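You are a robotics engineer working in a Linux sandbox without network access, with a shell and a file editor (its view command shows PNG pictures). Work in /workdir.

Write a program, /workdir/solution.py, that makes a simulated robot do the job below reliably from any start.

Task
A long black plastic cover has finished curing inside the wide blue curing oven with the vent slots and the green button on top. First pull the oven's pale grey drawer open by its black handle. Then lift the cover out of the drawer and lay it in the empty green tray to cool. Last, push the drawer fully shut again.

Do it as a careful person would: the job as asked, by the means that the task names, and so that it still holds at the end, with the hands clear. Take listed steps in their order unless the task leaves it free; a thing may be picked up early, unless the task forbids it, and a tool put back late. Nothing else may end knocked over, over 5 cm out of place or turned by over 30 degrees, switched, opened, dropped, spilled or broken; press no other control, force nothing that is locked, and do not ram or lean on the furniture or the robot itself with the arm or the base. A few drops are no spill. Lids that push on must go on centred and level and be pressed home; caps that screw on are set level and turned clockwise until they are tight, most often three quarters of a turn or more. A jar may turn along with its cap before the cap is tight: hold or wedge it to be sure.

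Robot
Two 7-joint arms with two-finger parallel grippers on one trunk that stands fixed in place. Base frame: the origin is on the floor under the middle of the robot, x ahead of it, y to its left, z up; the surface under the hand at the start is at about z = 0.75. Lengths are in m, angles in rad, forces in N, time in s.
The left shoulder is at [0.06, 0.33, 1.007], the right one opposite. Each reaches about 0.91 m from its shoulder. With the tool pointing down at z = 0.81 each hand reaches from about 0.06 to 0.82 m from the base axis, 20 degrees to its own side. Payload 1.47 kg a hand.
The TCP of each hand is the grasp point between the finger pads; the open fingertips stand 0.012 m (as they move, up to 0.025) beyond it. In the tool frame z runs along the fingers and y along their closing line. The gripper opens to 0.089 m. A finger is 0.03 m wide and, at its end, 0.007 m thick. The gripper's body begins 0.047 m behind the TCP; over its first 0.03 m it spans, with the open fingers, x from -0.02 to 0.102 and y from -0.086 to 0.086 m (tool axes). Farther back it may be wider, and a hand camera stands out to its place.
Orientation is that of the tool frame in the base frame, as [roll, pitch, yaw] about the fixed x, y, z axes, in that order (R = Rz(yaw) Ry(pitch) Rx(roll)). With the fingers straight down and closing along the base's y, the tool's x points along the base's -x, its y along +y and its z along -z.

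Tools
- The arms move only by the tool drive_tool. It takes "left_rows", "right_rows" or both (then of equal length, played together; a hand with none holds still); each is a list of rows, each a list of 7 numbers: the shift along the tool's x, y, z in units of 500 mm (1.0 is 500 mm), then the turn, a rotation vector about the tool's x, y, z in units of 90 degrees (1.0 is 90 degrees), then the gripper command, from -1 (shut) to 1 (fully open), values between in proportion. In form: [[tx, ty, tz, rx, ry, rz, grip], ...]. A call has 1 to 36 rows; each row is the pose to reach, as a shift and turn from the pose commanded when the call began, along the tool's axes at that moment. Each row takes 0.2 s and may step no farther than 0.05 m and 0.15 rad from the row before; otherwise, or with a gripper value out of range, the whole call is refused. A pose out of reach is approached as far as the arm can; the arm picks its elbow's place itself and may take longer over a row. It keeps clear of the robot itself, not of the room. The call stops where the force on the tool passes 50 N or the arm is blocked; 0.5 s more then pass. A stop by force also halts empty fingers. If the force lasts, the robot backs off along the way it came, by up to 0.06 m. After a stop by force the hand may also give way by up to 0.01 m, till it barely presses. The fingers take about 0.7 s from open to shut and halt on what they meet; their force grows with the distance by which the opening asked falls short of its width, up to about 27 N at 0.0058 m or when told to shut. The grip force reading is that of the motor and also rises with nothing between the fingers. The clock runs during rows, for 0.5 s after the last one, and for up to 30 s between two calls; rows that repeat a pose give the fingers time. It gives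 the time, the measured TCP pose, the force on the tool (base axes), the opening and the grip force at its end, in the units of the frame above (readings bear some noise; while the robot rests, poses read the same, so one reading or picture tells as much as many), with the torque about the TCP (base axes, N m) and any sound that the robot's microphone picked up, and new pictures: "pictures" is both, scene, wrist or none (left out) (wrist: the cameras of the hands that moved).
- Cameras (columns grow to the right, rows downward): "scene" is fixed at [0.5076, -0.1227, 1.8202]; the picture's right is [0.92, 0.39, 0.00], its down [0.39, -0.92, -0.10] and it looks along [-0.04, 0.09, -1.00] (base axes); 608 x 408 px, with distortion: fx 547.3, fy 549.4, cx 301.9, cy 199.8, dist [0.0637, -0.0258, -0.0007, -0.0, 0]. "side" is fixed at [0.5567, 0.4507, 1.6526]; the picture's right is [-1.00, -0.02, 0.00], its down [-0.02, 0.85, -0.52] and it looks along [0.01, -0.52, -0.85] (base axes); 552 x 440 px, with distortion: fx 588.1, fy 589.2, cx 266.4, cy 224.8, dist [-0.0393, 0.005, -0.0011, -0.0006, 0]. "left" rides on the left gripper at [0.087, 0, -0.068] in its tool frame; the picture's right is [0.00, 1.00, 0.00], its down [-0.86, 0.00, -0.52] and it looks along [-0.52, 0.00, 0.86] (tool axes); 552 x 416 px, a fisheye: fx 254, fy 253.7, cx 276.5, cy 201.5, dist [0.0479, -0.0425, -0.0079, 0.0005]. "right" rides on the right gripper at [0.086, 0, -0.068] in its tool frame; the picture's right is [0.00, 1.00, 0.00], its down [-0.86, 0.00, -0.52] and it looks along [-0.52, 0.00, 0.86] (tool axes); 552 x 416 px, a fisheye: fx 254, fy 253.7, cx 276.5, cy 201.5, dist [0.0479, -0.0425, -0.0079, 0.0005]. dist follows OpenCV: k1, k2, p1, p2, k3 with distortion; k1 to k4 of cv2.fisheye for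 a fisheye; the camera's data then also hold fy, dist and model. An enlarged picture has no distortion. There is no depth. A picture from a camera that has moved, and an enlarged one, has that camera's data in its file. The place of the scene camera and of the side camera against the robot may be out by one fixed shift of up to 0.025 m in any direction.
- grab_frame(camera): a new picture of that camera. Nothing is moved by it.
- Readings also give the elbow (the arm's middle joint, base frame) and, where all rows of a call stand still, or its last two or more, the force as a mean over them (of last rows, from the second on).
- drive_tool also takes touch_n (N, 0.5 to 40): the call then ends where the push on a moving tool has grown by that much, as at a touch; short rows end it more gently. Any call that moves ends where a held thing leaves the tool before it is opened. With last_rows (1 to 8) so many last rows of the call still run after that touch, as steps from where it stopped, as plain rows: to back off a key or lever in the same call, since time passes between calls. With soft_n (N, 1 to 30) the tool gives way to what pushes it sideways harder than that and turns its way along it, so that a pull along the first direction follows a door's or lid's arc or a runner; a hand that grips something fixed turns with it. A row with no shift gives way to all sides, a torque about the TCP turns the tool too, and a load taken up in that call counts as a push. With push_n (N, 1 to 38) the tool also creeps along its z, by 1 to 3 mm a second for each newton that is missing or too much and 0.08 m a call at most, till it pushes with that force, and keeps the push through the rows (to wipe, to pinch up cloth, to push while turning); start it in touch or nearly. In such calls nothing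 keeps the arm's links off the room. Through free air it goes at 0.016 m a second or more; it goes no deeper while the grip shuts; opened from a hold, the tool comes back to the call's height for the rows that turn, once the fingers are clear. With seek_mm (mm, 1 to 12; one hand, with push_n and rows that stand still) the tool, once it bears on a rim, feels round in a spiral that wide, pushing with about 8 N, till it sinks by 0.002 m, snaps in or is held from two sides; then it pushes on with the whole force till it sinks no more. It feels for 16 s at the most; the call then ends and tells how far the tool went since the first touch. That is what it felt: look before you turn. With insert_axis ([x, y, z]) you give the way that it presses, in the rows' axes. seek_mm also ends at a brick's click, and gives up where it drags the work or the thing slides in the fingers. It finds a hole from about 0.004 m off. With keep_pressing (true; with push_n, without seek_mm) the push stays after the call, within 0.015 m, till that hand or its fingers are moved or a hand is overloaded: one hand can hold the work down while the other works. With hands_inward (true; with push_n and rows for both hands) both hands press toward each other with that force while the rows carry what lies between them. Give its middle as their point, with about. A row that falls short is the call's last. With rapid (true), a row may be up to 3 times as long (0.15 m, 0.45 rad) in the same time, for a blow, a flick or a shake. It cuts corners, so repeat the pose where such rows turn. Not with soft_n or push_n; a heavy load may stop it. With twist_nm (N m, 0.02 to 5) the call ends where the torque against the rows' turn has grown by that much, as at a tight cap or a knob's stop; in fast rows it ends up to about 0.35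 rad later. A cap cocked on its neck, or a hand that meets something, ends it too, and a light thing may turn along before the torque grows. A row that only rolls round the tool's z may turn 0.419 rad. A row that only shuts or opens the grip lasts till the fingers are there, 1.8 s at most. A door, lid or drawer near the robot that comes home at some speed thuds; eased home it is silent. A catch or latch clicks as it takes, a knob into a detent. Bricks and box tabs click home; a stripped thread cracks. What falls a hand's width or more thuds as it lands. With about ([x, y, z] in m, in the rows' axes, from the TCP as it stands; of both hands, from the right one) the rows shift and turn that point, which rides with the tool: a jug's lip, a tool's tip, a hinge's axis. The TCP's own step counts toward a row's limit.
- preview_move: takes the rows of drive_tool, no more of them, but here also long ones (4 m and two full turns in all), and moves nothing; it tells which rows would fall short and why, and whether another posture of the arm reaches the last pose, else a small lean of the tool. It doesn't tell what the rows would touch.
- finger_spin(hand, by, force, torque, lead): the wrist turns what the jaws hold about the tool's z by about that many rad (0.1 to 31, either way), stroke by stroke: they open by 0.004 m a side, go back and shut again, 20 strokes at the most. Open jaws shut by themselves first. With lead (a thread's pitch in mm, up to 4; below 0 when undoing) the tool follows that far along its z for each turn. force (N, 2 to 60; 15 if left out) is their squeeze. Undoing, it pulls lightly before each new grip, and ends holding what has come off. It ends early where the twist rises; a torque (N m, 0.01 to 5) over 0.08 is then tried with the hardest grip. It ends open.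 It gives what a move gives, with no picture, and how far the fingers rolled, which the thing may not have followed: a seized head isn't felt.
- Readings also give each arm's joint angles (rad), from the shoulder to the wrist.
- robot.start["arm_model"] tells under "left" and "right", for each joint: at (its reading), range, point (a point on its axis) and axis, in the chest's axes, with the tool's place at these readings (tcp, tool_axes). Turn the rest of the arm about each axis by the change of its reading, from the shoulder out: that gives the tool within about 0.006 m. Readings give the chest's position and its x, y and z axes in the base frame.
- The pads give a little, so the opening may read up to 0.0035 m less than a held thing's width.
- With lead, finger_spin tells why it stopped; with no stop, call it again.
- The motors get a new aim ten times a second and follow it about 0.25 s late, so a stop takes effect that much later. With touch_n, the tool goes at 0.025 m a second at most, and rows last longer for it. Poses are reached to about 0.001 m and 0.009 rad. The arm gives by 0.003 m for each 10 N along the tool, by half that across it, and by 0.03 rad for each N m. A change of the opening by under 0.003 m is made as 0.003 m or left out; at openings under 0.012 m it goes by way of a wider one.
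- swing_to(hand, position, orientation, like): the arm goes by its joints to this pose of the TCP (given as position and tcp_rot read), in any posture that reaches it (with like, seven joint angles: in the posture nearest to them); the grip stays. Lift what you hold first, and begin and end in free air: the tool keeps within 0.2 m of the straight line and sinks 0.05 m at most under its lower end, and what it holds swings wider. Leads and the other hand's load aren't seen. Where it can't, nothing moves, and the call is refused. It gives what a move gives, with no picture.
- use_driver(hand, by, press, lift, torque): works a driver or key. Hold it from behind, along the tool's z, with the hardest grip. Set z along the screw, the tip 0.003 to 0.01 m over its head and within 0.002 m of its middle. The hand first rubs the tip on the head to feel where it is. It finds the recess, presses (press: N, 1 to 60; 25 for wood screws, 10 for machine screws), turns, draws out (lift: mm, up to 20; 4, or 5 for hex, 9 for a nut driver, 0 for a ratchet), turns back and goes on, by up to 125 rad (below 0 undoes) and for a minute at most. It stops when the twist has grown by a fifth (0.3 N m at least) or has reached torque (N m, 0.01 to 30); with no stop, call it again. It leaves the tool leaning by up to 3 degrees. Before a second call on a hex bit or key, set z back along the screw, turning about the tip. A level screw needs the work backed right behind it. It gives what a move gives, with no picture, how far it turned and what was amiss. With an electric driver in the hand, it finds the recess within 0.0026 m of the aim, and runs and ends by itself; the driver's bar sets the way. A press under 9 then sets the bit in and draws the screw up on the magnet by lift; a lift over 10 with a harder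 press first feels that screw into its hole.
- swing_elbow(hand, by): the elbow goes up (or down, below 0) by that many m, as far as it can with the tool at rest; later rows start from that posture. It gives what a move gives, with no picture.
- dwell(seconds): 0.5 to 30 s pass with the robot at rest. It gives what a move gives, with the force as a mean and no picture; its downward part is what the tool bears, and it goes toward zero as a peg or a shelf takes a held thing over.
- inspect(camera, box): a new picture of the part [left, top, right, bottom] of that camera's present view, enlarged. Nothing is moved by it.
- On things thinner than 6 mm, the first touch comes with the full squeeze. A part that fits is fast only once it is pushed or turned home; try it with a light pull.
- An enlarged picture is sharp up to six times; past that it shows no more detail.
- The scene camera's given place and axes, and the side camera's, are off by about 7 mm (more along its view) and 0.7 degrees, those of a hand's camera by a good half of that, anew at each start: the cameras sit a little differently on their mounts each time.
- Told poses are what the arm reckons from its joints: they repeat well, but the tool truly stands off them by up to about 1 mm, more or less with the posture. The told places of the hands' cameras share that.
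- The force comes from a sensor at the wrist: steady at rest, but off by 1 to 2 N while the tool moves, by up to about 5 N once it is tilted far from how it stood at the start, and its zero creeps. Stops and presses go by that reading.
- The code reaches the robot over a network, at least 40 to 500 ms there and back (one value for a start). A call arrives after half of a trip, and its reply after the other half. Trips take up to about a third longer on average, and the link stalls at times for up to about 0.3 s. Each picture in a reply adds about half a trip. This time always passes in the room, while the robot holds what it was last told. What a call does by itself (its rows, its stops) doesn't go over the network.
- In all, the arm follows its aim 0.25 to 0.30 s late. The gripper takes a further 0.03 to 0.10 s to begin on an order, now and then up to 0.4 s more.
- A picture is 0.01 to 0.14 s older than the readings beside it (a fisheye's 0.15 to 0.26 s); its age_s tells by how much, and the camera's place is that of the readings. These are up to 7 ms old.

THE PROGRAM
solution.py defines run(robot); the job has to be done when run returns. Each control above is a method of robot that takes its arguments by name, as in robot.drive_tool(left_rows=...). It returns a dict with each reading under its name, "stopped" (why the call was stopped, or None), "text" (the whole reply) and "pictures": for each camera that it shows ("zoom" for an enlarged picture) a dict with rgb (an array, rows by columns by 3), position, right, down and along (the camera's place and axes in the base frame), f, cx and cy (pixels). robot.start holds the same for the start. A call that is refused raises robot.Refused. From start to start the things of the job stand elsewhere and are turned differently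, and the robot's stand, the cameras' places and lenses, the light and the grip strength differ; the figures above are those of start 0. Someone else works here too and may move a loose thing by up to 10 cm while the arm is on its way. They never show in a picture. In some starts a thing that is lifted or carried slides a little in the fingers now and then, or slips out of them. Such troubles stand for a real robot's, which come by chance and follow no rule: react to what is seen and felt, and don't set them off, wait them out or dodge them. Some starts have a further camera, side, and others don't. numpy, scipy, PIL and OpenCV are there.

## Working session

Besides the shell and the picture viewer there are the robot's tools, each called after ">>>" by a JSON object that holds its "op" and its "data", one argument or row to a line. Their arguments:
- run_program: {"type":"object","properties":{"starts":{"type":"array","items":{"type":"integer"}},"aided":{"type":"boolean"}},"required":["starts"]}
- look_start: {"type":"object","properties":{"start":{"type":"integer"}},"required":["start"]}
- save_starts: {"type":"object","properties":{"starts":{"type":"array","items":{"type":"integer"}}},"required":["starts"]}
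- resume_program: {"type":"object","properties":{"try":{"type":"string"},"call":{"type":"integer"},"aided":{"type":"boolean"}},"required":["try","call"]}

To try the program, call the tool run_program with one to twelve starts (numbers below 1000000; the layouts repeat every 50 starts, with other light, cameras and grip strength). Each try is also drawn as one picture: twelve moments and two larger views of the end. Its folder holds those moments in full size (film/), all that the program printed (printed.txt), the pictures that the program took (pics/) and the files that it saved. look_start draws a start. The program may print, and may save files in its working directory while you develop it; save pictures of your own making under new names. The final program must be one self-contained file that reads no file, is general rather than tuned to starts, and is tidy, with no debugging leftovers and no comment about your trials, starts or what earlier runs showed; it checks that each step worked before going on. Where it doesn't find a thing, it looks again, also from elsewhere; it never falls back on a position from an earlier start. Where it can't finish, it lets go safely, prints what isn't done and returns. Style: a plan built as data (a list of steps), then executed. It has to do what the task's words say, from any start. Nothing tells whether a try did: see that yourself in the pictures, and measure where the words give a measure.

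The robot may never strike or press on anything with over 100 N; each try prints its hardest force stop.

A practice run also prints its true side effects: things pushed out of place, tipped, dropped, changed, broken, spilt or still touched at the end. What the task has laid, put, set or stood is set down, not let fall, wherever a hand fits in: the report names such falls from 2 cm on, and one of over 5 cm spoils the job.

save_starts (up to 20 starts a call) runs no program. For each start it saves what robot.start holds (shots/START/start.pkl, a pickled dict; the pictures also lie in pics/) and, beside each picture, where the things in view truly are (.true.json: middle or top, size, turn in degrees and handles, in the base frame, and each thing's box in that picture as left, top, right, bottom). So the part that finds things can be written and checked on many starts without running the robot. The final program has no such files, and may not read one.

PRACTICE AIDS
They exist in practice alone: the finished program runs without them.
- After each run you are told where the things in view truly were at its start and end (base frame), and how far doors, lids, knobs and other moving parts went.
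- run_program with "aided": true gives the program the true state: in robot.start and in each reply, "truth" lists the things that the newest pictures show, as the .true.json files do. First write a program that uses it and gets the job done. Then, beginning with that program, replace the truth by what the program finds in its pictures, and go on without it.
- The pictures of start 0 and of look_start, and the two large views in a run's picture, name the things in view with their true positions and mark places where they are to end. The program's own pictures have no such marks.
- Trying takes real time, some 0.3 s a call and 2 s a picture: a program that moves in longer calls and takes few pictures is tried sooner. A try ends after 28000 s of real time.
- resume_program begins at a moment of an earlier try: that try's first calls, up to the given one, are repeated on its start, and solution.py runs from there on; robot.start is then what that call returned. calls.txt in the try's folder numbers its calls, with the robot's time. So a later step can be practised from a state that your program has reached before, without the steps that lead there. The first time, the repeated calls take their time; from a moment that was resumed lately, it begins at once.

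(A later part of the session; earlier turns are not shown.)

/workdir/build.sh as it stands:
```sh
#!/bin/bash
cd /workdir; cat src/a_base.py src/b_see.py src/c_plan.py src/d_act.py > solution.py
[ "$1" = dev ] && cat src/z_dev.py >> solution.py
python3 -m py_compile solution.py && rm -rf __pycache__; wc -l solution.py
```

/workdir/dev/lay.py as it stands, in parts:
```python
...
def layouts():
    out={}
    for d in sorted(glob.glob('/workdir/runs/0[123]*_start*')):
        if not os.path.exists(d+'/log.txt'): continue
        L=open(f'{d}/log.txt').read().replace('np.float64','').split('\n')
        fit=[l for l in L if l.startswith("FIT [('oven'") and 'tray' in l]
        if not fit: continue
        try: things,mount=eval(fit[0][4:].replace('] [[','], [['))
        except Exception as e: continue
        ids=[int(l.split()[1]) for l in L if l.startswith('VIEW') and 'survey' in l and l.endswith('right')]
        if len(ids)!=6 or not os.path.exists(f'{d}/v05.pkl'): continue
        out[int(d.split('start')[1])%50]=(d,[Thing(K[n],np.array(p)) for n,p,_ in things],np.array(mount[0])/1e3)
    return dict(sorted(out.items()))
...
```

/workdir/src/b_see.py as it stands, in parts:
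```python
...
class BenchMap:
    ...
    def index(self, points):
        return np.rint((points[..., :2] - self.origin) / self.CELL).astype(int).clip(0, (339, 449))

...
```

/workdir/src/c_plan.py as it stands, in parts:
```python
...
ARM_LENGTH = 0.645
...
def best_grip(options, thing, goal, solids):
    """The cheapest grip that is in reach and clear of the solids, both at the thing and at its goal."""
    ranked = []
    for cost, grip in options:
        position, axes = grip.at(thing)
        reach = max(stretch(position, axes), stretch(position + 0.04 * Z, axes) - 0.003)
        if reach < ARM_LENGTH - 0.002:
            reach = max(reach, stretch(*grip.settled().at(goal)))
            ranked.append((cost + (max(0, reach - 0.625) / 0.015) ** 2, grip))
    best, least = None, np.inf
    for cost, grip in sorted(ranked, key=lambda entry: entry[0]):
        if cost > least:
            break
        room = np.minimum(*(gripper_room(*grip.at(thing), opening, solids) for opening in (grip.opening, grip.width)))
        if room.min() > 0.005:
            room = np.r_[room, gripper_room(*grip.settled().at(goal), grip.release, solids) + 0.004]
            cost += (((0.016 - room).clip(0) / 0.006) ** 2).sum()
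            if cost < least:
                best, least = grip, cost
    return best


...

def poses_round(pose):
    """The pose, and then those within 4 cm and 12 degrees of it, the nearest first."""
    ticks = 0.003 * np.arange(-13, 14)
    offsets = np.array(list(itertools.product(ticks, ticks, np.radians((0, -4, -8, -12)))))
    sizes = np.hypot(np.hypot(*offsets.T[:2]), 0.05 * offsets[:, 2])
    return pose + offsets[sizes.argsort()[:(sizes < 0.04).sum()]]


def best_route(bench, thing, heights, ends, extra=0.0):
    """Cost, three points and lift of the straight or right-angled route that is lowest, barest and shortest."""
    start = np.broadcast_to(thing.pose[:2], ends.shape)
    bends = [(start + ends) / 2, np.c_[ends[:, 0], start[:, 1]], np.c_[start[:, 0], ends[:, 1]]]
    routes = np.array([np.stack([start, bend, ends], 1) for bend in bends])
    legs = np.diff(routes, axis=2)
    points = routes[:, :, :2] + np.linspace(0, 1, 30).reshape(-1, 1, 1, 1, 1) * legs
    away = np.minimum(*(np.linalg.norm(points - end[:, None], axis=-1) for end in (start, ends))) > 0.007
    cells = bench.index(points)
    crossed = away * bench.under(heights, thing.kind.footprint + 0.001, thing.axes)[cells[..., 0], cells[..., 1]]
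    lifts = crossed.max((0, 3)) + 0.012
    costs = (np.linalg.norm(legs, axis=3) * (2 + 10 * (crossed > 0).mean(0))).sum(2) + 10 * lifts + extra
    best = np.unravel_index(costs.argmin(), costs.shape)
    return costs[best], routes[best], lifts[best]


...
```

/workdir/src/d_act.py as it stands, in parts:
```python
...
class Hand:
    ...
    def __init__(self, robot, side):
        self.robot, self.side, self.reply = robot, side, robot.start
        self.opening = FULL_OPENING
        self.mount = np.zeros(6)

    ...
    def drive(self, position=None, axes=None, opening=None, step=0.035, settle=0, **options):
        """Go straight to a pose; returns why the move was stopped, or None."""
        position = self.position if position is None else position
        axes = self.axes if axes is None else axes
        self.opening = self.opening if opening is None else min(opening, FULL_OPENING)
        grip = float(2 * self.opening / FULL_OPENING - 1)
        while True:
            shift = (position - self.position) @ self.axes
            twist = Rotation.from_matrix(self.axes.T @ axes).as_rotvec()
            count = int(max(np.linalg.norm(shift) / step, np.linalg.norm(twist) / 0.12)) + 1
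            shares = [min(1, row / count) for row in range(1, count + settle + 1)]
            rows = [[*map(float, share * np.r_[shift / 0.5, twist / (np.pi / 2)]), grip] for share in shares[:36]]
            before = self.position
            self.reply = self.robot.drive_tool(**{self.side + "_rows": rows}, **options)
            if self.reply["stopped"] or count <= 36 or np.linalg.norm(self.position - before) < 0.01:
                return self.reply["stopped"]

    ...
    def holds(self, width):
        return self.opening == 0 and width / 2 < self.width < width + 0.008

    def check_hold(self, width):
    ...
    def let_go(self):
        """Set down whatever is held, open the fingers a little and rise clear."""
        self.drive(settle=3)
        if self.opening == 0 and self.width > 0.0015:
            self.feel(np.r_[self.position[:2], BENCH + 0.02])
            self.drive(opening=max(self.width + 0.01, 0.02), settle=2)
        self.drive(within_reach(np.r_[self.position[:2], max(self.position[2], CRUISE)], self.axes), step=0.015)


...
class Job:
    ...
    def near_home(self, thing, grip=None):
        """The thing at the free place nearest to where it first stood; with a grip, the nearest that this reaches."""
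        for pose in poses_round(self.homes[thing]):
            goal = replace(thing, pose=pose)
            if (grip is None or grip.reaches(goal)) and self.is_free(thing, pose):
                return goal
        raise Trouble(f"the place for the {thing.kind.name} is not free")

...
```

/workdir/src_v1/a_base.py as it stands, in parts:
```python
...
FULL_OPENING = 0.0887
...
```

View /workdir/runs/031_start35/film.png

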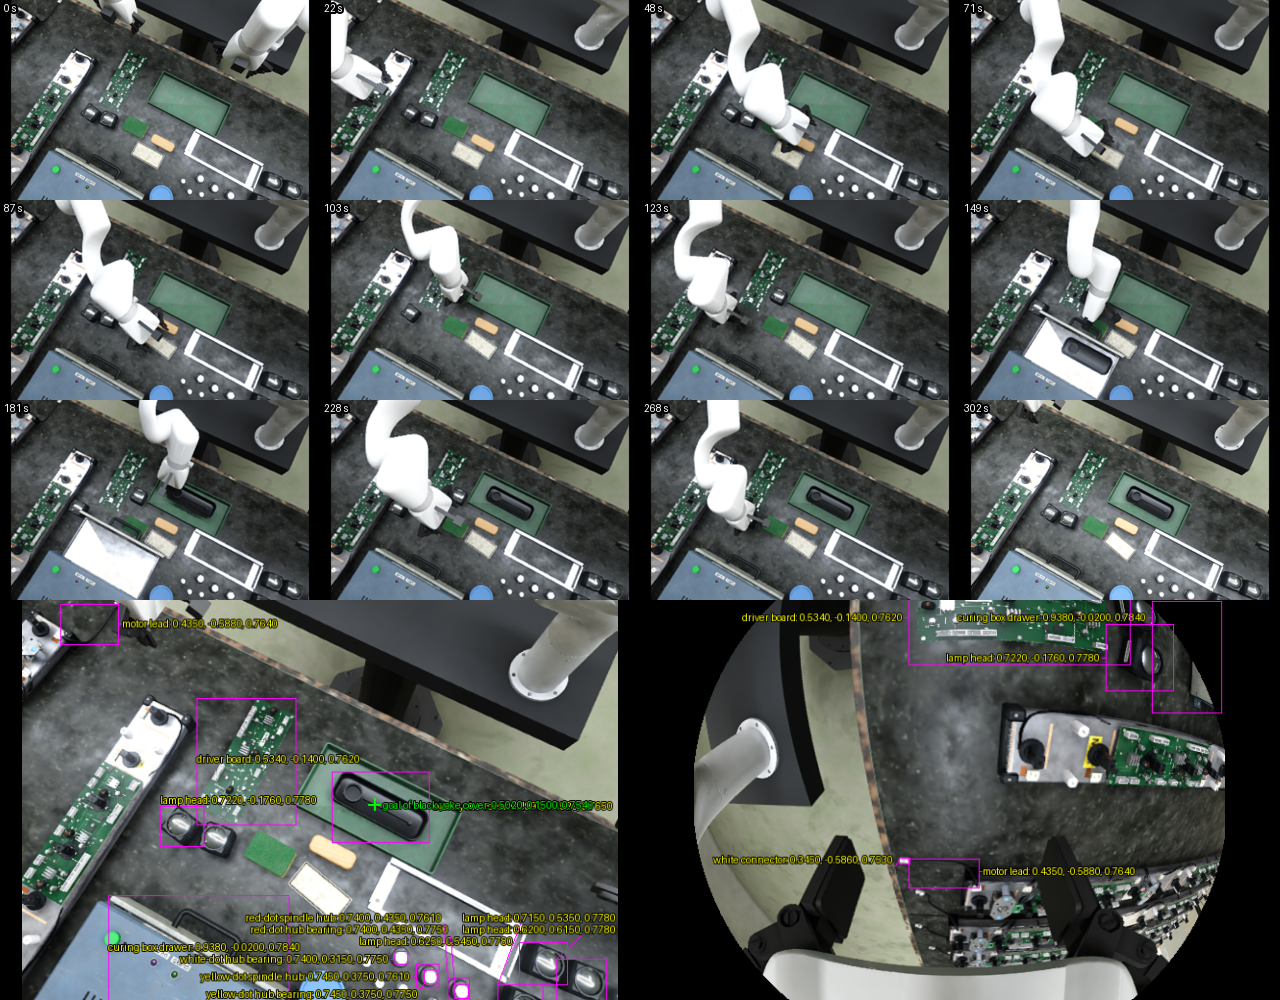

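```bash
cd /workdir && python3 - <<'E'
p='src/c_plan.py'; s=open(p).read()
old=s[s.index('def poses_round('):s.index('def best_route(')]
new='''def poses_round(pose, radius):
    """The pose, and then those within the radius and 12 degrees of it, the nearest first."""
    ticks = 0.004 * np.arange(-20, 21)
    offsets = np.array(list(itertools.product(ticks, ticks, np.radians((0, -4, -8, -12)))))
    sizes = np.hypot(np.hypot(*offsets.T[:2]), 0.05 * offsets[:, 2])
    return pose + offsets[sizes.argsort()[:(sizes < radius).sum()]]


'''
s=s.replace(old,new)
s=s.replace('''            ranked.append((cost + (max(0, reach - 0.625) / 0.015) ** 2, grip))''','''            ranked.append((cost + (max(0, reach - 0.625) / 0.015) ** 2 + 20 * (reach > ARM_LENGTH - 0.002), grip))''')
open(p,'w').write(s)
p='src/d_act.py'; s=open(p).read()
s=s.replace("poses_round(self.homes[thing]):","poses_round(self.homes[thing], 0.08 if grip else 0.042):")
open(p,'w').write(s)
E
./build.sh dev
```

```text
1276 solution.py
```

>>> {"op": "run_program", "data": {
  "starts": [35,185,235,285,335],
  "aided": true
}}

```text
start 35: the program ran to its end; ended at 360 s after 212 calls; force stops 0; side effects: none; picture: runs/032_start35/film.png
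truly, at the start (base frame, m): curing box drawer middle [0.938, -0.02, 0.784], slid to 0.0 (shut 0.0, open 0.17); green pass tray top [0.502, 0.15, 0.754], turned 0.0 degrees; driver board middle [0.534, -0.14, 0.762], turned -88.0 degrees; green pass tray middle [0.502, 0.15, 0.765], turned 0.0 degrees; lamp head middle [0.712, -0.1, 0.778], turned -82.0 degrees; lamp head middle [0.722, -0.175, 0.778], turned -100.0 degrees; sponge middle [0.687, 0.005, 0.765]; board brush middle [0.692, 0.13, 0.767], turned -90.0 degrees; white-dot hub bearing middle [0.74, 0.315, 0.775], slid to 0.0 (shut 0.0, open 0.007); white-dot spindle hub middle [0.74, 0.315, 0.761], turned -90.0 degrees
truly, at the end (base frame, m): curing box drawer middle [0.938, -0.02, 0.784], slid to -0.0 (shut 0.0, open 0.17); black yoke cover middle [0.501, 0.159, 0.765], turned -90.0 degrees; green pass tray top [0.502, 0.15, 0.754], turned 0.0 degrees; driver board middle [0.534, -0.14, 0.762], turned -88.0 degrees; lamp head middle [0.625, 0.545, 0.778], turned -84.0 degrees; lamp head middle [0.62, 0.615, 0.778], turned -84.0 degrees; lamp head middle [0.715, 0.535, 0.778], turned -87.0 degrees; red-dot hub bearing middle [0.74, 0.435, 0.775], slid to 0.0 (shut 0.0, open 0.007); motor lead middle [0.435, -0.588, 0.764]; lamp head middle [0.723, -0.176, 0.778], turned -99.0 degrees; yellow-dot hub bearing middle [0.745, 0.375, 0.775], slid to 0.0 (shut 0.0, open 0.007); red-dot spindle hub middle [0.74, 0.435, 0.761], turned -90.0 degrees; lamp head middle [0.71, 0.61, 0.778], turned -101.0 degrees; yellow-dot spindle hub middle [0.745, 0.375, 0.761], turned -90.0 degrees; white connector middle [0.345, -0.586, 0.753], turned 178.0 degrees; white-dot hub bearing middle [0.74, 0.315, 0.775],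 slid to 0.0 (shut 0.0, open 0.007)
truly, parts that move: curing box drawer slides from 0 (shut) to 170 (open) mm: 0 at the start, 0 to 158.9 on the way, -0 at the end; white-dot hub bearing slides from 0 (shut) to 7 (open) mm: 0 at the start, 0 to 0 on the way, 0 at the end; curing box start button slides from 0 (shut) to 4 (open) mm: -0 at the start, -0 to -0 on the way, -0 at the end; press ram slides from 0 (shut) to 50 (open) mm: 0 at the start, 0 to 0 on the way, 0 at the end; yellow-dot hub bearing slides from 0 (shut) to 7 (open) mm: 0 at the start, 0 to 0 on the way, 0 at the end; red-dot hub bearing slides from 0 (shut) to 7 (open) mm: 0 at the start, 0 to 0 on the way, 0 at the end
put the pad back: the pad needs another grip for the rest of the way

start 185: the program ran to its end; ended at 419 s after 234 calls; force stops 0; side effects: none; picture: runs/032_start185/film.png
truly, at the start (base frame, m): curing box drawer middle [0.938, -0.02, 0.784], slid to 0.0 (shut 0.0, open 0.17); black yoke cover middle [0.954, 0.033, 0.78], turned -89.0 degrees; green pass tray top [0.502, 0.15, 0.754], turned 0.0 degrees; green pass tray middle [0.502, 0.15, 0.765], turned 0.0 degrees; driver board middle [0.534, -0.14, 0.762], turned -88.0 degrees; board brush middle [0.692, 0.13, 0.767], turned -90.0 degrees; sponge middle [0.687, 0.005, 0.765]; lamp head middle [0.722, -0.175, 0.778], turned -100.0 degrees; lamp head middle [0.712, -0.1, 0.778], turned -82.0 degrees; alcohol pad middle [0.758, 0.1, 0.757], turned -90.0 degrees; white-dot hub bearing middle [0.74, 0.315, 0.775], slid to 0.0 (shut 0.0, open 0.007); white-dot spindle hub middle [0.74, 0.315, 0.761], turned -90.0 degrees; white spacer middle [0.778, 0.262, 0.768], turned -90.0 degrees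; yellow-dot hub bearing middle [0.745, 0.375, 0.775], slid to 0.0 (shut 0.0, open 0.007)
truly, at the end (base frame, m): curing box drawer middle [0.938, -0.02, 0.784], slid to -0.0 (shut 0.0, open 0.17); black yoke cover middle [0.5, 0.159, 0.765], turned -91.0 degrees; green pass tray top [0.502, 0.15, 0.754], turned 0.0 degrees; driver board middle [0.534, -0.14, 0.762], turned -88.0 degrees; lamp head middle [0.625, 0.545, 0.778], turned -84.0 degrees; lamp head middle [0.62, 0.615, 0.778], turned -84.0 degrees; lamp head middle [0.715, 0.535, 0.778], turned -87.0 degrees; red-dot hub bearing middle [0.74, 0.435, 0.775], slid to 0.0 (shut 0.0, open 0.007); motor lead middle [0.435, -0.588, 0.764]; lamp head middle [0.723, -0.175, 0.778], turned -99.0 degrees; yellow-dot hub bearing middle [0.745, 0.375, 0.775], slid to 0.0 (shut 0.0, open 0.007); lamp head middle [0.71, 0.61, 0.778], turned -101.0 degrees; red-dot spindle hub middle [0.74, 0.435, 0.761], turned -90.0 degrees; white connector middle [0.345, -0.586, 0.753], turned 178.0 degrees; yellow-dot spindle hub middle [0.745, 0.375, 0.761], turned -90.0 degrees; white-dot hub bearing middle [0.74, 0.315, 0.775], slid to 0.0 (shut 0.0, open 0.007)
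truly, parts that move: curing box drawer slides from 0 (shut) to 170 (open) mm: 0 at the start, 0 to 154.6 on the way, -0 at the end; white-dot hub bearing slides from 0 (shut) to 7 (open) mm: 0 at the start, 0 to 0 on the way, 0 at the end; yellow-dot hub bearing slides from 0 (shut) to 7 (open) mm: 0 at the start, 0 to 0 on the way, 0 at the end; curing box start button slides from 0 (shut) to 4 (open) mm: -0 at the start, -0 to -0 on the way, -0 at the end; press ram slides from 0 (shut) to 50 (open) mm: 0 at the start, 0 to 0 on the way, 0 at the end; red-dot hub bearing slides from 0 (shut) to 7 (open) mm: 0 at the start, 0 to 0 on the way, 0 at the end
put the pad back: the pad needs another grip for the rest of the way
put the pad back: the pad needs another grip for the rest of the way

start 235: the program ran to its end; ended at 566 s after 317 calls; force stops 0; side effects: sponge tipped; sponge was pushed out of place; sponge was dropped, not set down; picture: runs/032_start235/film.png
truly, at the start (base frame, m): curing box drawer middle [0.938, -0.02, 0.784], slid to 0.0 (shut 0.0, open 0.17); green pass tray top [0.502, 0.15, 0.754], turned 0.0 degrees; driver board middle [0.534, -0.14, 0.762], turned -88.0 degrees; green pass tray middle [0.502, 0.15, 0.765], turned 0.0 degrees; lamp head middle [0.712, -0.1, 0.778], turned -82.0 degrees; lamp head middle [0.722, -0.175, 0.778], turned -100.0 degrees; sponge middle [0.687, 0.005, 0.765]; board brush middle [0.692, 0.13, 0.767], turned -90.0 degrees; white-dot hub bearing middle [0.74, 0.315, 0.775], slid to 0.0 (shut 0.0, open 0.007); white-dot spindle hub middle [0.74, 0.315, 0.761], turned -90.0 degrees
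truly, at the end (base frame, m): curing box drawer middle [0.938, -0.02, 0.784], slid to -0.0 (shut 0.0, open 0.17); black yoke cover middle [0.499, 0.154, 0.765], turned -91.0 degrees; green pass tray top [0.502, 0.15, 0.754], turned 0.0 degrees; driver board middle [0.534, -0.14, 0.762], turned -88.0 degrees; lamp head middle [0.625, 0.545, 0.778], turned -84.0 degrees; sponge middle [0.582, -0.082, 0.775]; lamp head middle [0.62, 0.615, 0.778], turned -84.0 degrees; lamp head middle [0.715, 0.535, 0.778], turned -87.0 degrees; lamp head middle [0.722, -0.186, 0.778], turned -90.0 degrees; red-dot hub bearing middle [0.74, 0.435, 0.775], slid to 0.0 (shut 0.0, open 0.007); motor lead middle [0.435, -0.588, 0.764]; yellow-dot hub bearing middle [0.745, 0.375, 0.775], slid to 0.0 (shut 0.0, open 0.007); red-dot spindle hub middle [0.74, 0.435, 0.761], turned -90.0 degrees; lamp head middle [0.71, 0.61, 0.778], turned -101.0 degrees; lamp head middle [0.711, -0.124, 0.778], turned -85.0 degrees; yellow-dot spindle hub middle [0.745, 0.375, 0.761], turned -90.0 degrees
truly, parts that move: curing box drawer slides from 0 (shut) to 170 (open) mm: 0 at the start, 0 to 155.6 on the way, -0 at the end; white-dot hub bearing slides from 0 (shut) to 7 (open) mm: 0 at the start, 0 to 0 on the way, 0 at the end; curing box start button slides from 0 (shut) to 4 (open) mm: -0 at the start, -0 to -0 on the way, -0 at the end; press ram slides from 0 (shut) to 50 (open) mm: 0 at the start, 0 to 0 on the way, 0 at the end; yellow-dot hub bearing slides from 0 (shut) to 7 (open) mm: 0 at the start, 0 to 0 on the way, 0 at the end; red-dot hub bearing slides from 0 (shut) to 7 (open) mm: 0 at the start, 0 to 0 on the way, 0 at the end
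set the sponge aside: the fingers did not get hold of the sponge
set the sponge aside: the fingers did not get hold of the sponge
set the sponge aside: the sponge was not found again
Not done: set the sponge aside
set the lamp head aside: stopped in row 4 (right hand): the held thing left the tool; the commanded pose is now the measured one
set the lamp head aside: the lamp head is not where it was put
set the lamp head aside: the lamp head is not where it was put
set the lamp head aside: the lamp head is not where it was
set the lamp head aside: the lamp head is not where it was
set the lamp head aside: the lamp head was not found again
Not done: set the lamp head aside
put the sponge back: the sponge is not where it was
put the sponge back: the sponge was not found again
Not done: put the sponge back

start 285: the program ran to its end; ended at 390 s after 231 calls; force stops 0; side effects: none; picture: runs/032_start285/film.png
truly, at the start (base frame, m): curing box drawer middle [0.938, -0.02, 0.784], slid to 0.0 (shut 0.0, open 0.17); black yoke cover middle [0.954, 0.033, 0.78], turned -89.0 degrees; green pass tray top [0.502, 0.15, 0.754], turned 0.0 degrees; lamp head middle [0.722, -0.175, 0.778], turned -100.0 degrees; driver board middle [0.534, -0.14, 0.762], turned -88.0 degrees; lamp head middle [0.712, -0.1, 0.778], turned -82.0 degrees; green pass tray middle [0.502, 0.15, 0.765], turned 0.0 degrees; sponge middle [0.687, 0.005, 0.765]; curing box start button middle [0.94, -0.14, 0.88], slid to -0.0 (shut 0.0, open 0.004); board brush middle [0.692, 0.13, 0.767], turned -90.0 degrees; motor lead middle [0.435, -0.588, 0.764]; white-dot hub bearing middle [0.74, 0.315, 0.775], slid to 0.0 (shut 0.0, open 0.007); white-dot spindle hub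 middle [0.74, 0.315, 0.761], turned -90.0 degrees; alcohol pad middle [0.758, 0.1, 0.757], turned -90.0 degrees
truly, at the end (base frame, m): curing box drawer middle [0.938, -0.02, 0.784], slid to -0.0 (shut 0.0, open 0.17); black yoke cover middle [0.499, 0.159, 0.765], turned -92.0 degrees; green pass tray top [0.502, 0.15, 0.754], turned 0.0 degrees; driver board middle [0.534, -0.14, 0.762], turned -88.0 degrees; lamp head middle [0.625, 0.545, 0.778], turned -84.0 degrees; lamp head middle [0.62, 0.615, 0.778], turned -84.0 degrees; lamp head middle [0.715, 0.535, 0.778], turned -87.0 degrees; red-dot hub bearing middle [0.74, 0.435, 0.775], slid to 0.0 (shut 0.0, open 0.007); lamp head middle [0.721, -0.176, 0.778], turned -101.0 degrees; motor lead middle [0.435, -0.588, 0.764]; yellow-dot hub bearing middle [0.745, 0.375, 0.775], slid to 0.0 (shut 0.0, open 0.007); lamp head middle [0.71, 0.61, 0.778], turned -101.0 degrees; red-dot spindle hub middle [0.74, 0.435, 0.761], turned -90.0 degrees; yellow-dot spindle hub middle [0.745, 0.375, 0.761], turned -90.0 degrees; white-dot hub bearing middle [0.74, 0.315, 0.775], slid to 0.0 (shut 0.0, open 0.007); white connector middle [0.345, -0.586, 0.753], turned 178.0 degrees
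truly, parts that move: curing box drawer slides from 0 (shut) to 170 (open) mm: 0 at the start, 0 to 154.9 on the way, -0 at the end; curing box start button slides from 0 (shut) to 4 (open) mm: -0 at the start, -0 to -0 on the way, -0 at the end; white-dot hub bearing slides from 0 (shut) to 7 (open) mm: 0 at the start, 0 to 0 on the way, 0 at the end; press ram slides from 0 (shut) to 50 (open) mm: 0 at the start, 0 to 0 on the way, 0 at the end; yellow-dot hub bearing slides from 0 (shut) to 7 (open) mm: 0 at the start, 0 to 0 on the way, 0 at the end; red-dot hub bearing slides from 0 (shut) to 7 (open) mm: 0 at the start, 0 to 0 on the way, 0 at the end
put the pad back: the pad needs another grip for the rest of the way
put the pad back: the pad needs another grip for the rest of the way

start 335: the program ran to its end; ended at 386 s after 238 calls; force stops 0; side effects: none; picture: runs/032_start335/film.png
truly, at the start (base frame, m): curing box drawer middle [0.938, -0.02, 0.784], slid to 0.0 (shut 0.0, open 0.17); black yoke cover middle [0.954, 0.033, 0.78], turned -89.0 degrees; green pass tray top [0.502, 0.15, 0.754], turned 0.0 degrees; driver board middle [0.534, -0.14, 0.762], turned -88.0 degrees; green pass tray middle [0.502, 0.15, 0.765], turned 0.0 degrees; lamp head middle [0.722, -0.175, 0.778], turned -100.0 degrees; lamp head middle [0.712, -0.1, 0.778], turned -82.0 degrees; board brush middle [0.692, 0.13, 0.767], turned -90.0 degrees; sponge middle [0.687, 0.005, 0.765]; white-dot hub bearing middle [0.74, 0.315, 0.775], slid to 0.0 (shut 0.0, open 0.007)
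truly, at the end (base frame, m): curing box drawer middle [0.938, -0.02, 0.784], slid to -0.0 (shut 0.0, open 0.17); black yoke cover middle [0.502, 0.154, 0.765], turned -90.0 degrees; green pass tray top [0.502, 0.15, 0.754], turned 0.0 degrees; driver board middle [0.534, -0.14, 0.762], turned -88.0 degrees; lamp head middle [0.625, 0.545, 0.778], turned -84.0 degrees; lamp head middle [0.715, 0.535, 0.778], turned -87.0 degrees; red-dot hub bearing middle [0.74, 0.435, 0.775], slid to 0.0 (shut 0.0, open 0.007); lamp head middle [0.722, -0.177, 0.778], turned -100.0 degrees; motor lead middle [0.435, -0.588, 0.764]; yellow-dot hub bearing middle [0.745, 0.375, 0.775], slid to 0.0 (shut 0.0, open 0.007); red-dot spindle hub middle [0.74, 0.435, 0.761], turned -90.0 degrees; yellow-dot spindle hub middle [0.745, 0.375, 0.761], turned -90.0 degrees; white-dot hub bearing middle [0.74, 0.315, 0.775], slid to 0.0 (shut 0.0, open 0.007); white connector middle [0.345, -0.586, 0.753], turned 178.0 degrees; lamp head middle [0.712, -0.101, 0.778], turned -81.0 degrees; white-dot spindle hub middle [0.74, 0.315, 0.761], turned -90.0 degrees
truly, parts that move: curing box drawer slides from 0 (shut) to 170 (open) mm: 0 at the start, 0 to 154.6 on the way, -0 at the end; white-dot hub bearing slides from 0 (shut) to 7 (open) mm: 0 at the start, 0 to 0 on the way, 0 at the end; curing box start button slides from 0 (shut) to 4 (open) mm: -0 at the start, -0 to -0 on the way, -0 at the end; press ram slides from 0 (shut) to 50 (open) mm: 0 at the start, 0 to 0 on the way, 0 at the end; yellow-dot hub bearing slides from 0 (shut) to 7 (open) mm: 0 at the start, 0 to 0 on the way, 0 at the end; red-dot hub bearing slides from 0 (shut) to 7 (open) mm: 0 at the start, 0 to 0 on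 the way, 0 at the end
put the pad back: the pad needs another grip for the rest of the way
put the pad back: the pad needs another grip for the rest of the way
```

```bash
cd /workdir && grep -n "sponge" runs/032_start235/log.txt | cut -c1-200 | head -8; awk '/GRIP.*width=0.06,/{c++} c>=1' runs/032_start235/log.txt | sed -n '1,110p' | sed -E "s/np.float64//g; s/ q \[[^]]*\]//; s/stopped in row ([0-9]+) \(right hand\): the force on the tool changed by as much as/TOUCH/; s/, /,/g" | cut -c1-190; grep -l "ROUTE sponge" runs/*/log.txt
```

```text
23:SEARCH survey sponge 4  [(0.86, 0)] 1.0s
25:FIT [('oven', [0.853, -0.0207, -0.0002], [-0.0, -0.7, -0.0]), ('tray', [0.4982, 0.1494, -0.0177], [-3.8, -0.6, -1.0]), ('circuit board', [0.5328, -0.1402, -1.5385], [-1.2, -0.2, -0.2]), ('pad', [0.
27:FIT [('oven', [0.853, -0.0206, 0.0004], [0.0, -0.6, 0.0]), ('tray', [0.498, 0.1492, -0.017], [-4.0, -0.8, -1.0]), ('circuit board', [0.5331, -0.1403, -1.5371], [-0.9, -0.3, -0.1]), ('pad', [0.7573,
80:SEARCH set_aside/take/sight sponge 1  [(0.89, 0)] 0.1s
81:FIT [('sponge', [0.6869, 0.0042, 0.0047], [-0.1, -0.8, 0.3])] []
86:PRINT set the sponge aside: the fingers did not get hold of the sponge
97:SEARCH set_aside/find_again/sight sponge 3  [(0.57, 2)] 1.6s
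98:FIT [('sponge', [0.6883, -0.0342, -0.1122], [-1.7, 0.8, -6.4])] []
GRIP Grip(spot=((0.0026449047106269744),-0.015),width=0.06,opening=(0.08328980942125394),depth=0.002,lean=45,cant=0.0,bias=0.0,heading=-10) (0.64,0.0071) 0.4s
  35 74.9 set_aside/take/look_from/travel/rise/move [0.6278,0.1281,0.9205] F [-0.3,0.4,0.3] w 0.0884   
  36 76.6 set_aside/take/look_from/travel/move [0.7411,0.0792,0.9195] F [0.3,0.2,-0.7] w 0.0884   
  37 78.0 set_aside/take/look_from/travel/move [0.7414,0.0801,0.8878] F [0.2,0.2,-0.2] w 0.0884   
VIEW 9 call 38 set_aside/take/look_from/view right
SEARCH set_aside/take/sight pad 1  [(0.85,0)] 0.1s
FIT [('pad',[0.7576,0.0994,-0.0011],[-0.4,-0.6,-0.1])] []
  39 79.8 set_aside/take/move [0.7534,0.0788,0.8869] F [0.1,0.3,-0.2] w 0.0832   
  40 81.3 set_aside/take/move [0.7565,0.0802,0.8274] F [0.1,0.5,0.2] w 0.0832   
  41 84.3 set_aside/take/feel [0.7569,0.0804,0.7777] F [0.4,0.5,-0.1] w 0.0832   
  42 85.9 set_aside/take/move [0.7574,0.0797,0.7786] F [0.8,0.5,2.0] w 0.062   
ROUTE pad [[0.758,0.099],[0.758,0.121],[0.697,0.121]] 0.012
  43 87.3 set_aside/carry_to/carry/move [0.7575,0.0795,0.7882] F [0.2,-0.5,-1.6] w 0.0612   
  44 88.9 set_aside/carry_to/carry/move [0.7565,0.1021,0.7888] F [0.1,0.4,-1.7] w 0.0612   
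  45 90.5 set_aside/carry_to/carry/move [0.6967,0.1019,0.7891] F [0.0,0.1,-1.9] w 0.0612   
  46 92.2 set_aside/carry_to/set_down/feel [0.6973,0.1028,0.779] F [-0.4,0.5,-0.2] w 0.0608  TOUCH  
  47 93.8 set_aside/carry_to/set_down/move [0.6966,0.1027,0.7792] F [0.1,0.4,-0.1] w 0.068   
  48 96.2 set_aside/carry_to/set_down/move [0.6966,0.1034,0.8868] F [0.1,0.4,-0.2] w 0.068   
  49 98.0 set_aside/carry_to/move [0.6969,0.103,0.8873] F [0.3,0.3,-0.4] w 0.0888   
VIEW 10 call 50 set_aside/carry_to/view right
SEARCH set_aside/carry_to/sight pad 1  [(0.84,0)] 0.1s
FIT [('pad',[0.6999,0.1228,-0.1101],[-0.1,-0.2,0.7])] []
GRIP Grip(spot=((0.0),0),width=0.06,opening=(0.07799999999999999),depth=0.002,lean=5,cant=0.0,bias=0.0,heading=0) (0.627,0.0414) 0.0s
  51 99.7 set_aside/take/look_from/travel/rise/move [0.6971,0.1035,0.9202] F [-0.1,0.3,0.2] w 0.0888   
  52 102.0 set_aside/take/look_from/travel/move [0.6723,0.0076,0.921] F [-0.5,-0.3,0.4] w 0.0888   
  53 103.6 set_aside/take/look_from/travel/move [0.6721,0.0088,0.8831] F [-0.6,-0.2,0.2] w 0.0888   
VIEW 11 call 54 set_aside/take/look_from/view right
SEARCH set_aside/take/sight sponge 1  [(0.89,0)] 0.1s
FIT [('sponge',[0.6869,0.0042,0.0047],[-0.1,-0.8,0.3])] []
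  55 105.3 set_aside/take/move [0.6836,0.0057,0.8841] F [-0.4,0.0,0.2] w 0.078   
  56 107.1 set_aside/take/move [0.6868,0.0078,0.8243] F [-0.4,-0.3,0.3] w 0.078   
  57 110.1 set_aside/take/feel [0.6868,0.0074,0.7735] F [-0.6,0.0,-0.2] w 0.078   
  58 112.5 set_aside/take/move [0.6876,0.008,0.7768] F [-0.2,-0.2,4.4] w 0.0212   
PRINT set the sponge aside: the fingers did not get hold of the sponge
  59 114.1 let_go [0.6876,0.008,0.7768] F [-0.2,-0.2,4.3] w 0.0212   
  60 115.4 let_go/feel [0.6876,0.008,0.7772] F [-0.5,-0.1,1.9] w 0.0208  TOUCH  
  61 117.1 let_go [0.6864,0.0077,0.7766] F [-0.3,-0.2,1.1] w 0.0328   
  62 119.9 let_go [0.6803,0.0031,0.9199] F [-0.1,-0.2,-0.3] w 0.0335   
  63 122.1 set_aside/find_again/look_down/look_from/travel/move [0.7174,-0.1448,0.9805] F [-0.7,-0.1,0.1] w 0.0888   
VIEW 12 call 64 set_aside/find_again/look_down/look_from/view right
  65 124.7 set_aside/find_again/look_down/look_from/travel/move [0.5968,-0.026,0.9798] F [-0.7,-0.3,0.3] w 0.0888   
VIEW 13 call 66 set_aside/find_again/look_down/look_from/view right
  67 126.9 set_aside/find_again/look_down/look_from/travel/move [0.687,-0.0458,0.9801] F [-0.6,0.0,0.5] w 0.0888   
VIEW 14 call 68 set_aside/find_again/look_down/look_from/view right
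SEARCH set_aside/find_again/sight sponge 3  [(0.57,2)] 1.6s
FIT [('sponge',[0.6883,-0.0342,-0.1122],[-1.7,0.8,-6.4])] []
GRIP Grip(spot=((0.0),0),width=0.06,opening=(0.07799999999999999),depth=0.002,lean=0,cant=0.0,bias=0.0,heading=0) (0.619,0.0109) 0.2s
  69 130.8 set_aside/take/look_from/travel/move [0.6728,-0.0344,0.95] F [-0.9,-0.2,-0.4] w 0.0888   
  70 132.5 set_aside/take/look_from/travel/move [0.6733,-0.0342,0.8826] F [-0.6,-0.4,0.1] w 0.0888   
VIEW 15 call 71 set_aside/take/look_from/view right
SEARCH set_aside/take/sight sponge 1  [(0.55,2)] 0.1s
FIT [('sponge',[0.6865,-0.0334,-0.1957],[-3.5,1.6,-11.2])] []
GRIP Grip(spot=((0.0),0),width=0.06,opening=(0.07799999999999999),depth=0.002,lean=5,cant=0.0,bias=0.0,heading=0) (0.607,0.0094) 0.4s
  72 134.6 set_aside/take/look_from/travel/move [0.6727,-0.031,0.919] F [-0.6,-0.2,-0.3] w 0.0888   
  73 136.0 set_aside/take/look_from/travel/move [0.6723,-0.0301,0.8858] F [-0.4,-0.4,0.2] w 0.0888   
VIEW 16 call 74 set_aside/take/look_from/view right
SEARCH set_aside/take/sight sponge 1  [(0.54,3)] 0.1s
FIT [('sponge',[0.6862,-0.033,-0.2166],[-3.8,2.0,-12.4])] []
  75 137.9 set_aside/take/move [0.6886,-0.0299,0.8834] F [-0.7,-0.3,0.2] w 0.078   
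  76 139.4 set_aside/take/move [0.6884,-0.0299,0.8237] F [-0.4,-0.3,0.2] w 0.078   
  77 143.0 set_aside/take/feel [0.6885,-0.031,0.7742] F [-0.2,0.1,1.7] w 0.078   
  78 145.3 set_aside/take/move [0.6887,-0.0307,0.7764] F [-1.1,-0.3,5.5] w 0.0216   
PRINT set the sponge aside: the fingers did not get hold of the sponge
  79 146.9 let_go [0.6886,-0.0306,0.7763] F [-2.3,0.5,5.6] w 0.02   
  80 148.2 let_go/feel [0.6883,-0.0309,0.7764] F [-1.5,-0.2,1.8] w 0.02  TOUCH  
  81 149.8 let_go [0.6883,-0.0308,0.7766] F [-0.3,-0.2,0.6] w 0.0328   
  82 152.8 let_go [0.6881,-0.032,0.9192] F [-0.5,-0.3,0.3] w 0.0328   
  83 154.9 set_aside/find_again/look_down/look_from/travel/move [0.7163,-0.1831,0.9799] F [-0.5,-0.3,0.4] w 0.0888   ['heard: thud']
VIEW 17 call 84 set_aside/find_again/look_down/look_from/view right
  85 158.4 set_aside/find_again/look_down/look_from/travel/move [0.5958,-0.0631,0.98] F [-0.5,0.0,-0.2] w 0.0888   
VIEW 18 call 86 set_aside/find_again/look_down/look_from/view right
  87 160.6 set_aside/find_again/look_down/look_from/travel/move [0.6867,-0.0828,0.9806] F [-0.2,-0.1,0.1] w 0.0888   
VIEW 19 call 88 set_aside/find_again/look_down/look_from/view right
SEARCH set_aside/find_again/sight sponge 3 NONE [(0.27,140)] 3.9s
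PRINT set the sponge aside: the sponge was not found again
  89 166.3 let_go [0.6867,-0.0827,0.9807] F [-0.2,-0.1,0.2] w 0.0888   
  90 167.3 let_go [0.6867,-0.0827,0.9807] F [-0.2,-0.1,0.2] w 0.0888   
PRINT Not done: set the sponge aside
GRIP Grip(spot=((0.0),0),width=0.056,opening=(0.071),depth=0.024,lean=5,cant=0.0,bias=0.0014999999999999996,heading=0) (0.614,0.0112) 0.4s
  91 169.5 set_aside/take/look_from/travel/move [0.6975,-0.0977,0.9068] F [-0.5,-0.5,0.2] w 0.0888   
VIEW 20 call 92 set_aside/take/look_from/view right
SEARCH set_aside/take/sight lamp head 1  [(0.61,0)] 0.2s
FIT [('lamp head',[0.7118,-0.1005,0.1508],[-0.2,-0.5,0.6])] []
  93 171.2 set_aside/take/move [0.7125,-0.0971,0.9067] F [-0.8,-0.2,0.5] w 0.0708   
  94 172.8 set_aside/take/move [0.7126,-0.0973,0.8472] F [-0.4,-0.2,-0.1] w 0.0708   
  95 175.8 set_aside/take/feel [0.7137,-0.0981,0.7981] F [1.0,-0.4,3.3] w 0.0721   
  96 177.8 set_aside/take/move [0.7147,-0.0973,0.8011] F [3.1,0.1,5.5] w 0.056   
ROUTE lamp head [[0.715,-0.1],[0.645,-0.075],[0.575,-0.051]] 0.043
  97 179.6 set_aside/carry_to/carry/move [0.7135,-0.097,0.8345] F [-0.4,-0.1,-1.1] w 0.056   
  98 182.0 set_aside/carry_to/carry/move [0.6451,-0.0703,0.8457] F [0.2,-0.4,1.4] w 0.0  stopped in row 4 (right hand): the held thing left the tool; the commanded  
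PRINT set the lamp head aside: stopped in row 4 (right hand): the held thing left the tool; the commanded pose is now the measured one
  99 183.6 let_go [0.6453,-0.0703,0.8457] F [0.3,-0.3,1.4] w 0.0   
  100 185.4 let_go [0.6452,-0.0699,0.9192] F [-0.6,-0.6,-0.1] w 0.0   
  101 187.6 set_aside/find_again/look_down/look_from/travel/move [0.6748,-0.2237,0.9808] F [-0.6,0.1,0.1] w 0.0884   
VIEW 21 call 102 set_aside/find_again/look_down/look_from/view right
  103 190.2 set_aside/find_again/look_down/look_from/travel/move [0.5548,-0.1034,0.9791] F [-0.8,0.0,0.3] w 0.0884   
VIEW 22 call 104 set_aside/find_again/look_down/look_from/view right
  105 192.4 set_aside/find_again/look_down/look_from/travel/move [0.646,-0.1238,0.9798] F [-0.4,0.1,0.2] w 0.0884   
VIEW 23 call 106 set_aside/find_again/look_down/look_from/view right
SEARCH set_aside/find_again/sight lamp head 3  [(0.66,4),(0.64,1)] 1.5s
FIT [('lamp head',[0.6753,-0.0889,-0.0065],[3.3,-0.9,1.6])] []
GRIP Grip(spot=((0.0),0),width=0.056,opening=(0.074),depth=0.024,lean=35,cant=0.0,bias=0.0,heading=0) (0.547,0.0085) 0.8s
  107 196.9 set_aside/take/look_from/travel/move [0.66,-0.0884,0.911] F [-0.5,0.0,0.2] w 0.0884   
VIEW 24 call 108 set_aside/take/look_from/view right
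SEARCH set_aside/take/sight lamp head 1  [(0.82,5)] 0.1s
FIT [('lamp head',[0.6779,-0.0902,0.0947],[5.9,-2.2,7.4])] []
GRIP Grip(spot=((0.0),0),width=0.056,opening=(0.068),depth=0.024,lean=25,cant=0.0,bias=0.0029999999999999996,heading=0) (0.57,0.0074) 0.7s
  109 199.8 set_aside/take/look_from/travel/move [0.6655,-0.0864,0.91] F [-0.6,-0.1,0.3] w 0.0884   
VIEW 25 call 110 set_aside/take/look_from/view right
SEARCH set_aside/take/sight lamp head 1  [(0.79,6)] 0.1s
```

View /workdir/runs/032_start235/film.png

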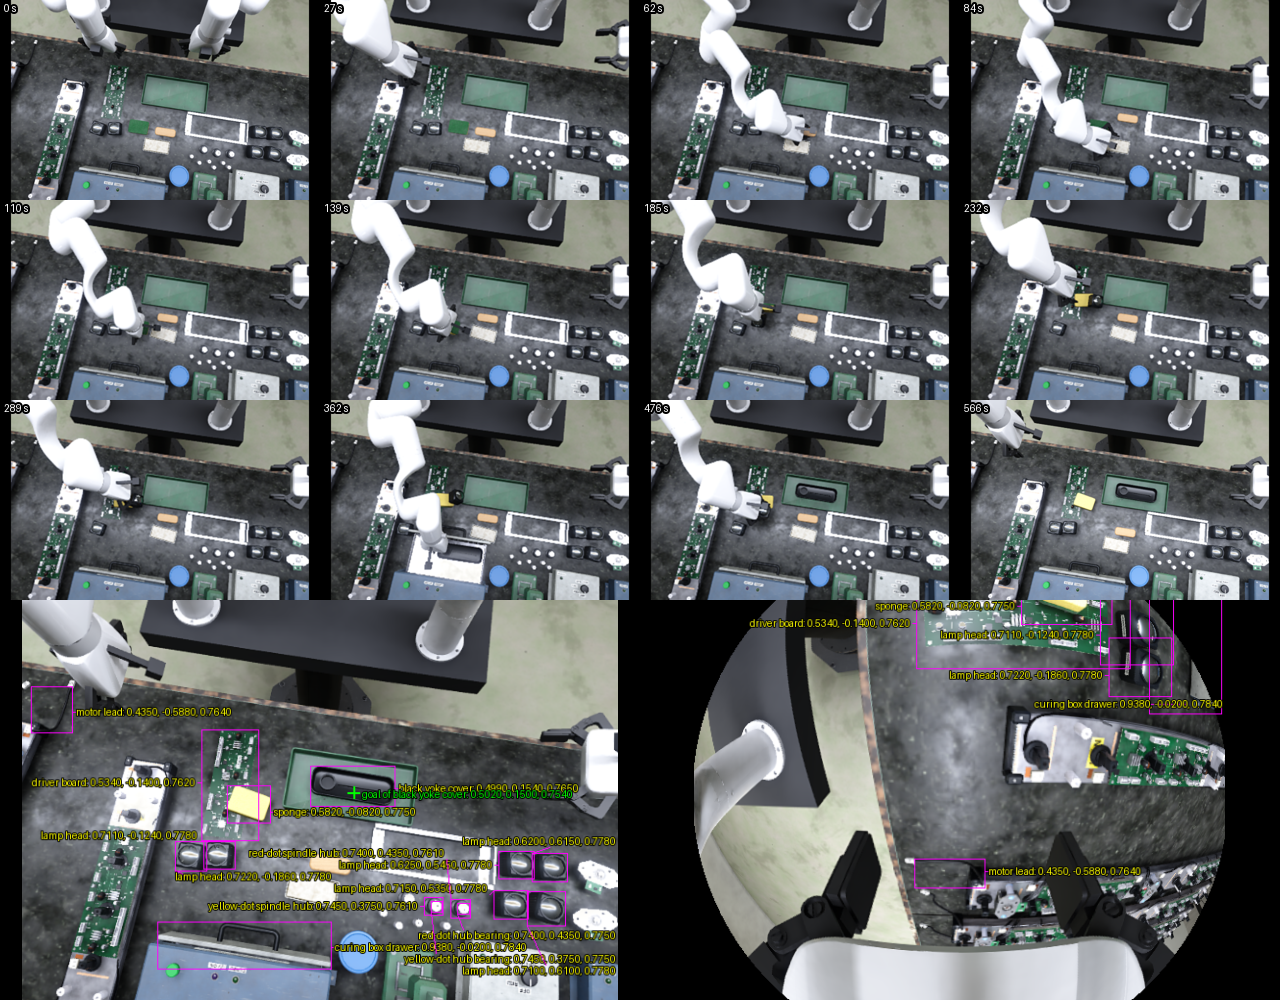

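```bash
cd /workdir && python3 - <<'E'
p='src/d_act.py'; s=open(p).read()
s=s.replace('''        self.opening = FULL_OPENING
        self.mount''','''        self.opening = self.last_opening = FULL_OPENING
        self.mount''')
s=s.replace('''        grip = float(2 * self.opening / FULL_OPENING - 1)
''','''        self.last_opening = self.opening or self.last_opening
        grip = float(2 * self.opening / FULL_OPENING - 1)
''')
s=s.replace('''        return self.opening == 0 and width / 2 < self.width < width + 0.008
''','''        """Whether the fingers are shut on a thing this wide, which may be squashed."""
        return self.opening == 0 and min(width / 2, 0.01) < self.width < width + 0.008
''')
s=s.replace('''        """Set down whatever is held, open the fingers a little and rise clear."""''','''        """Set down whatever is held, open the fingers as far as they were before the grip and rise clear."""''')
s=s.replace("self.drive(opening=max(self.width + 0.01, 0.02), settle=2)","self.drive(opening=max(self.last_opening, 0.02), settle=2)")
open(p,'w').write(s)
E
./build.sh dev
```

```text
1278 solution.py
```

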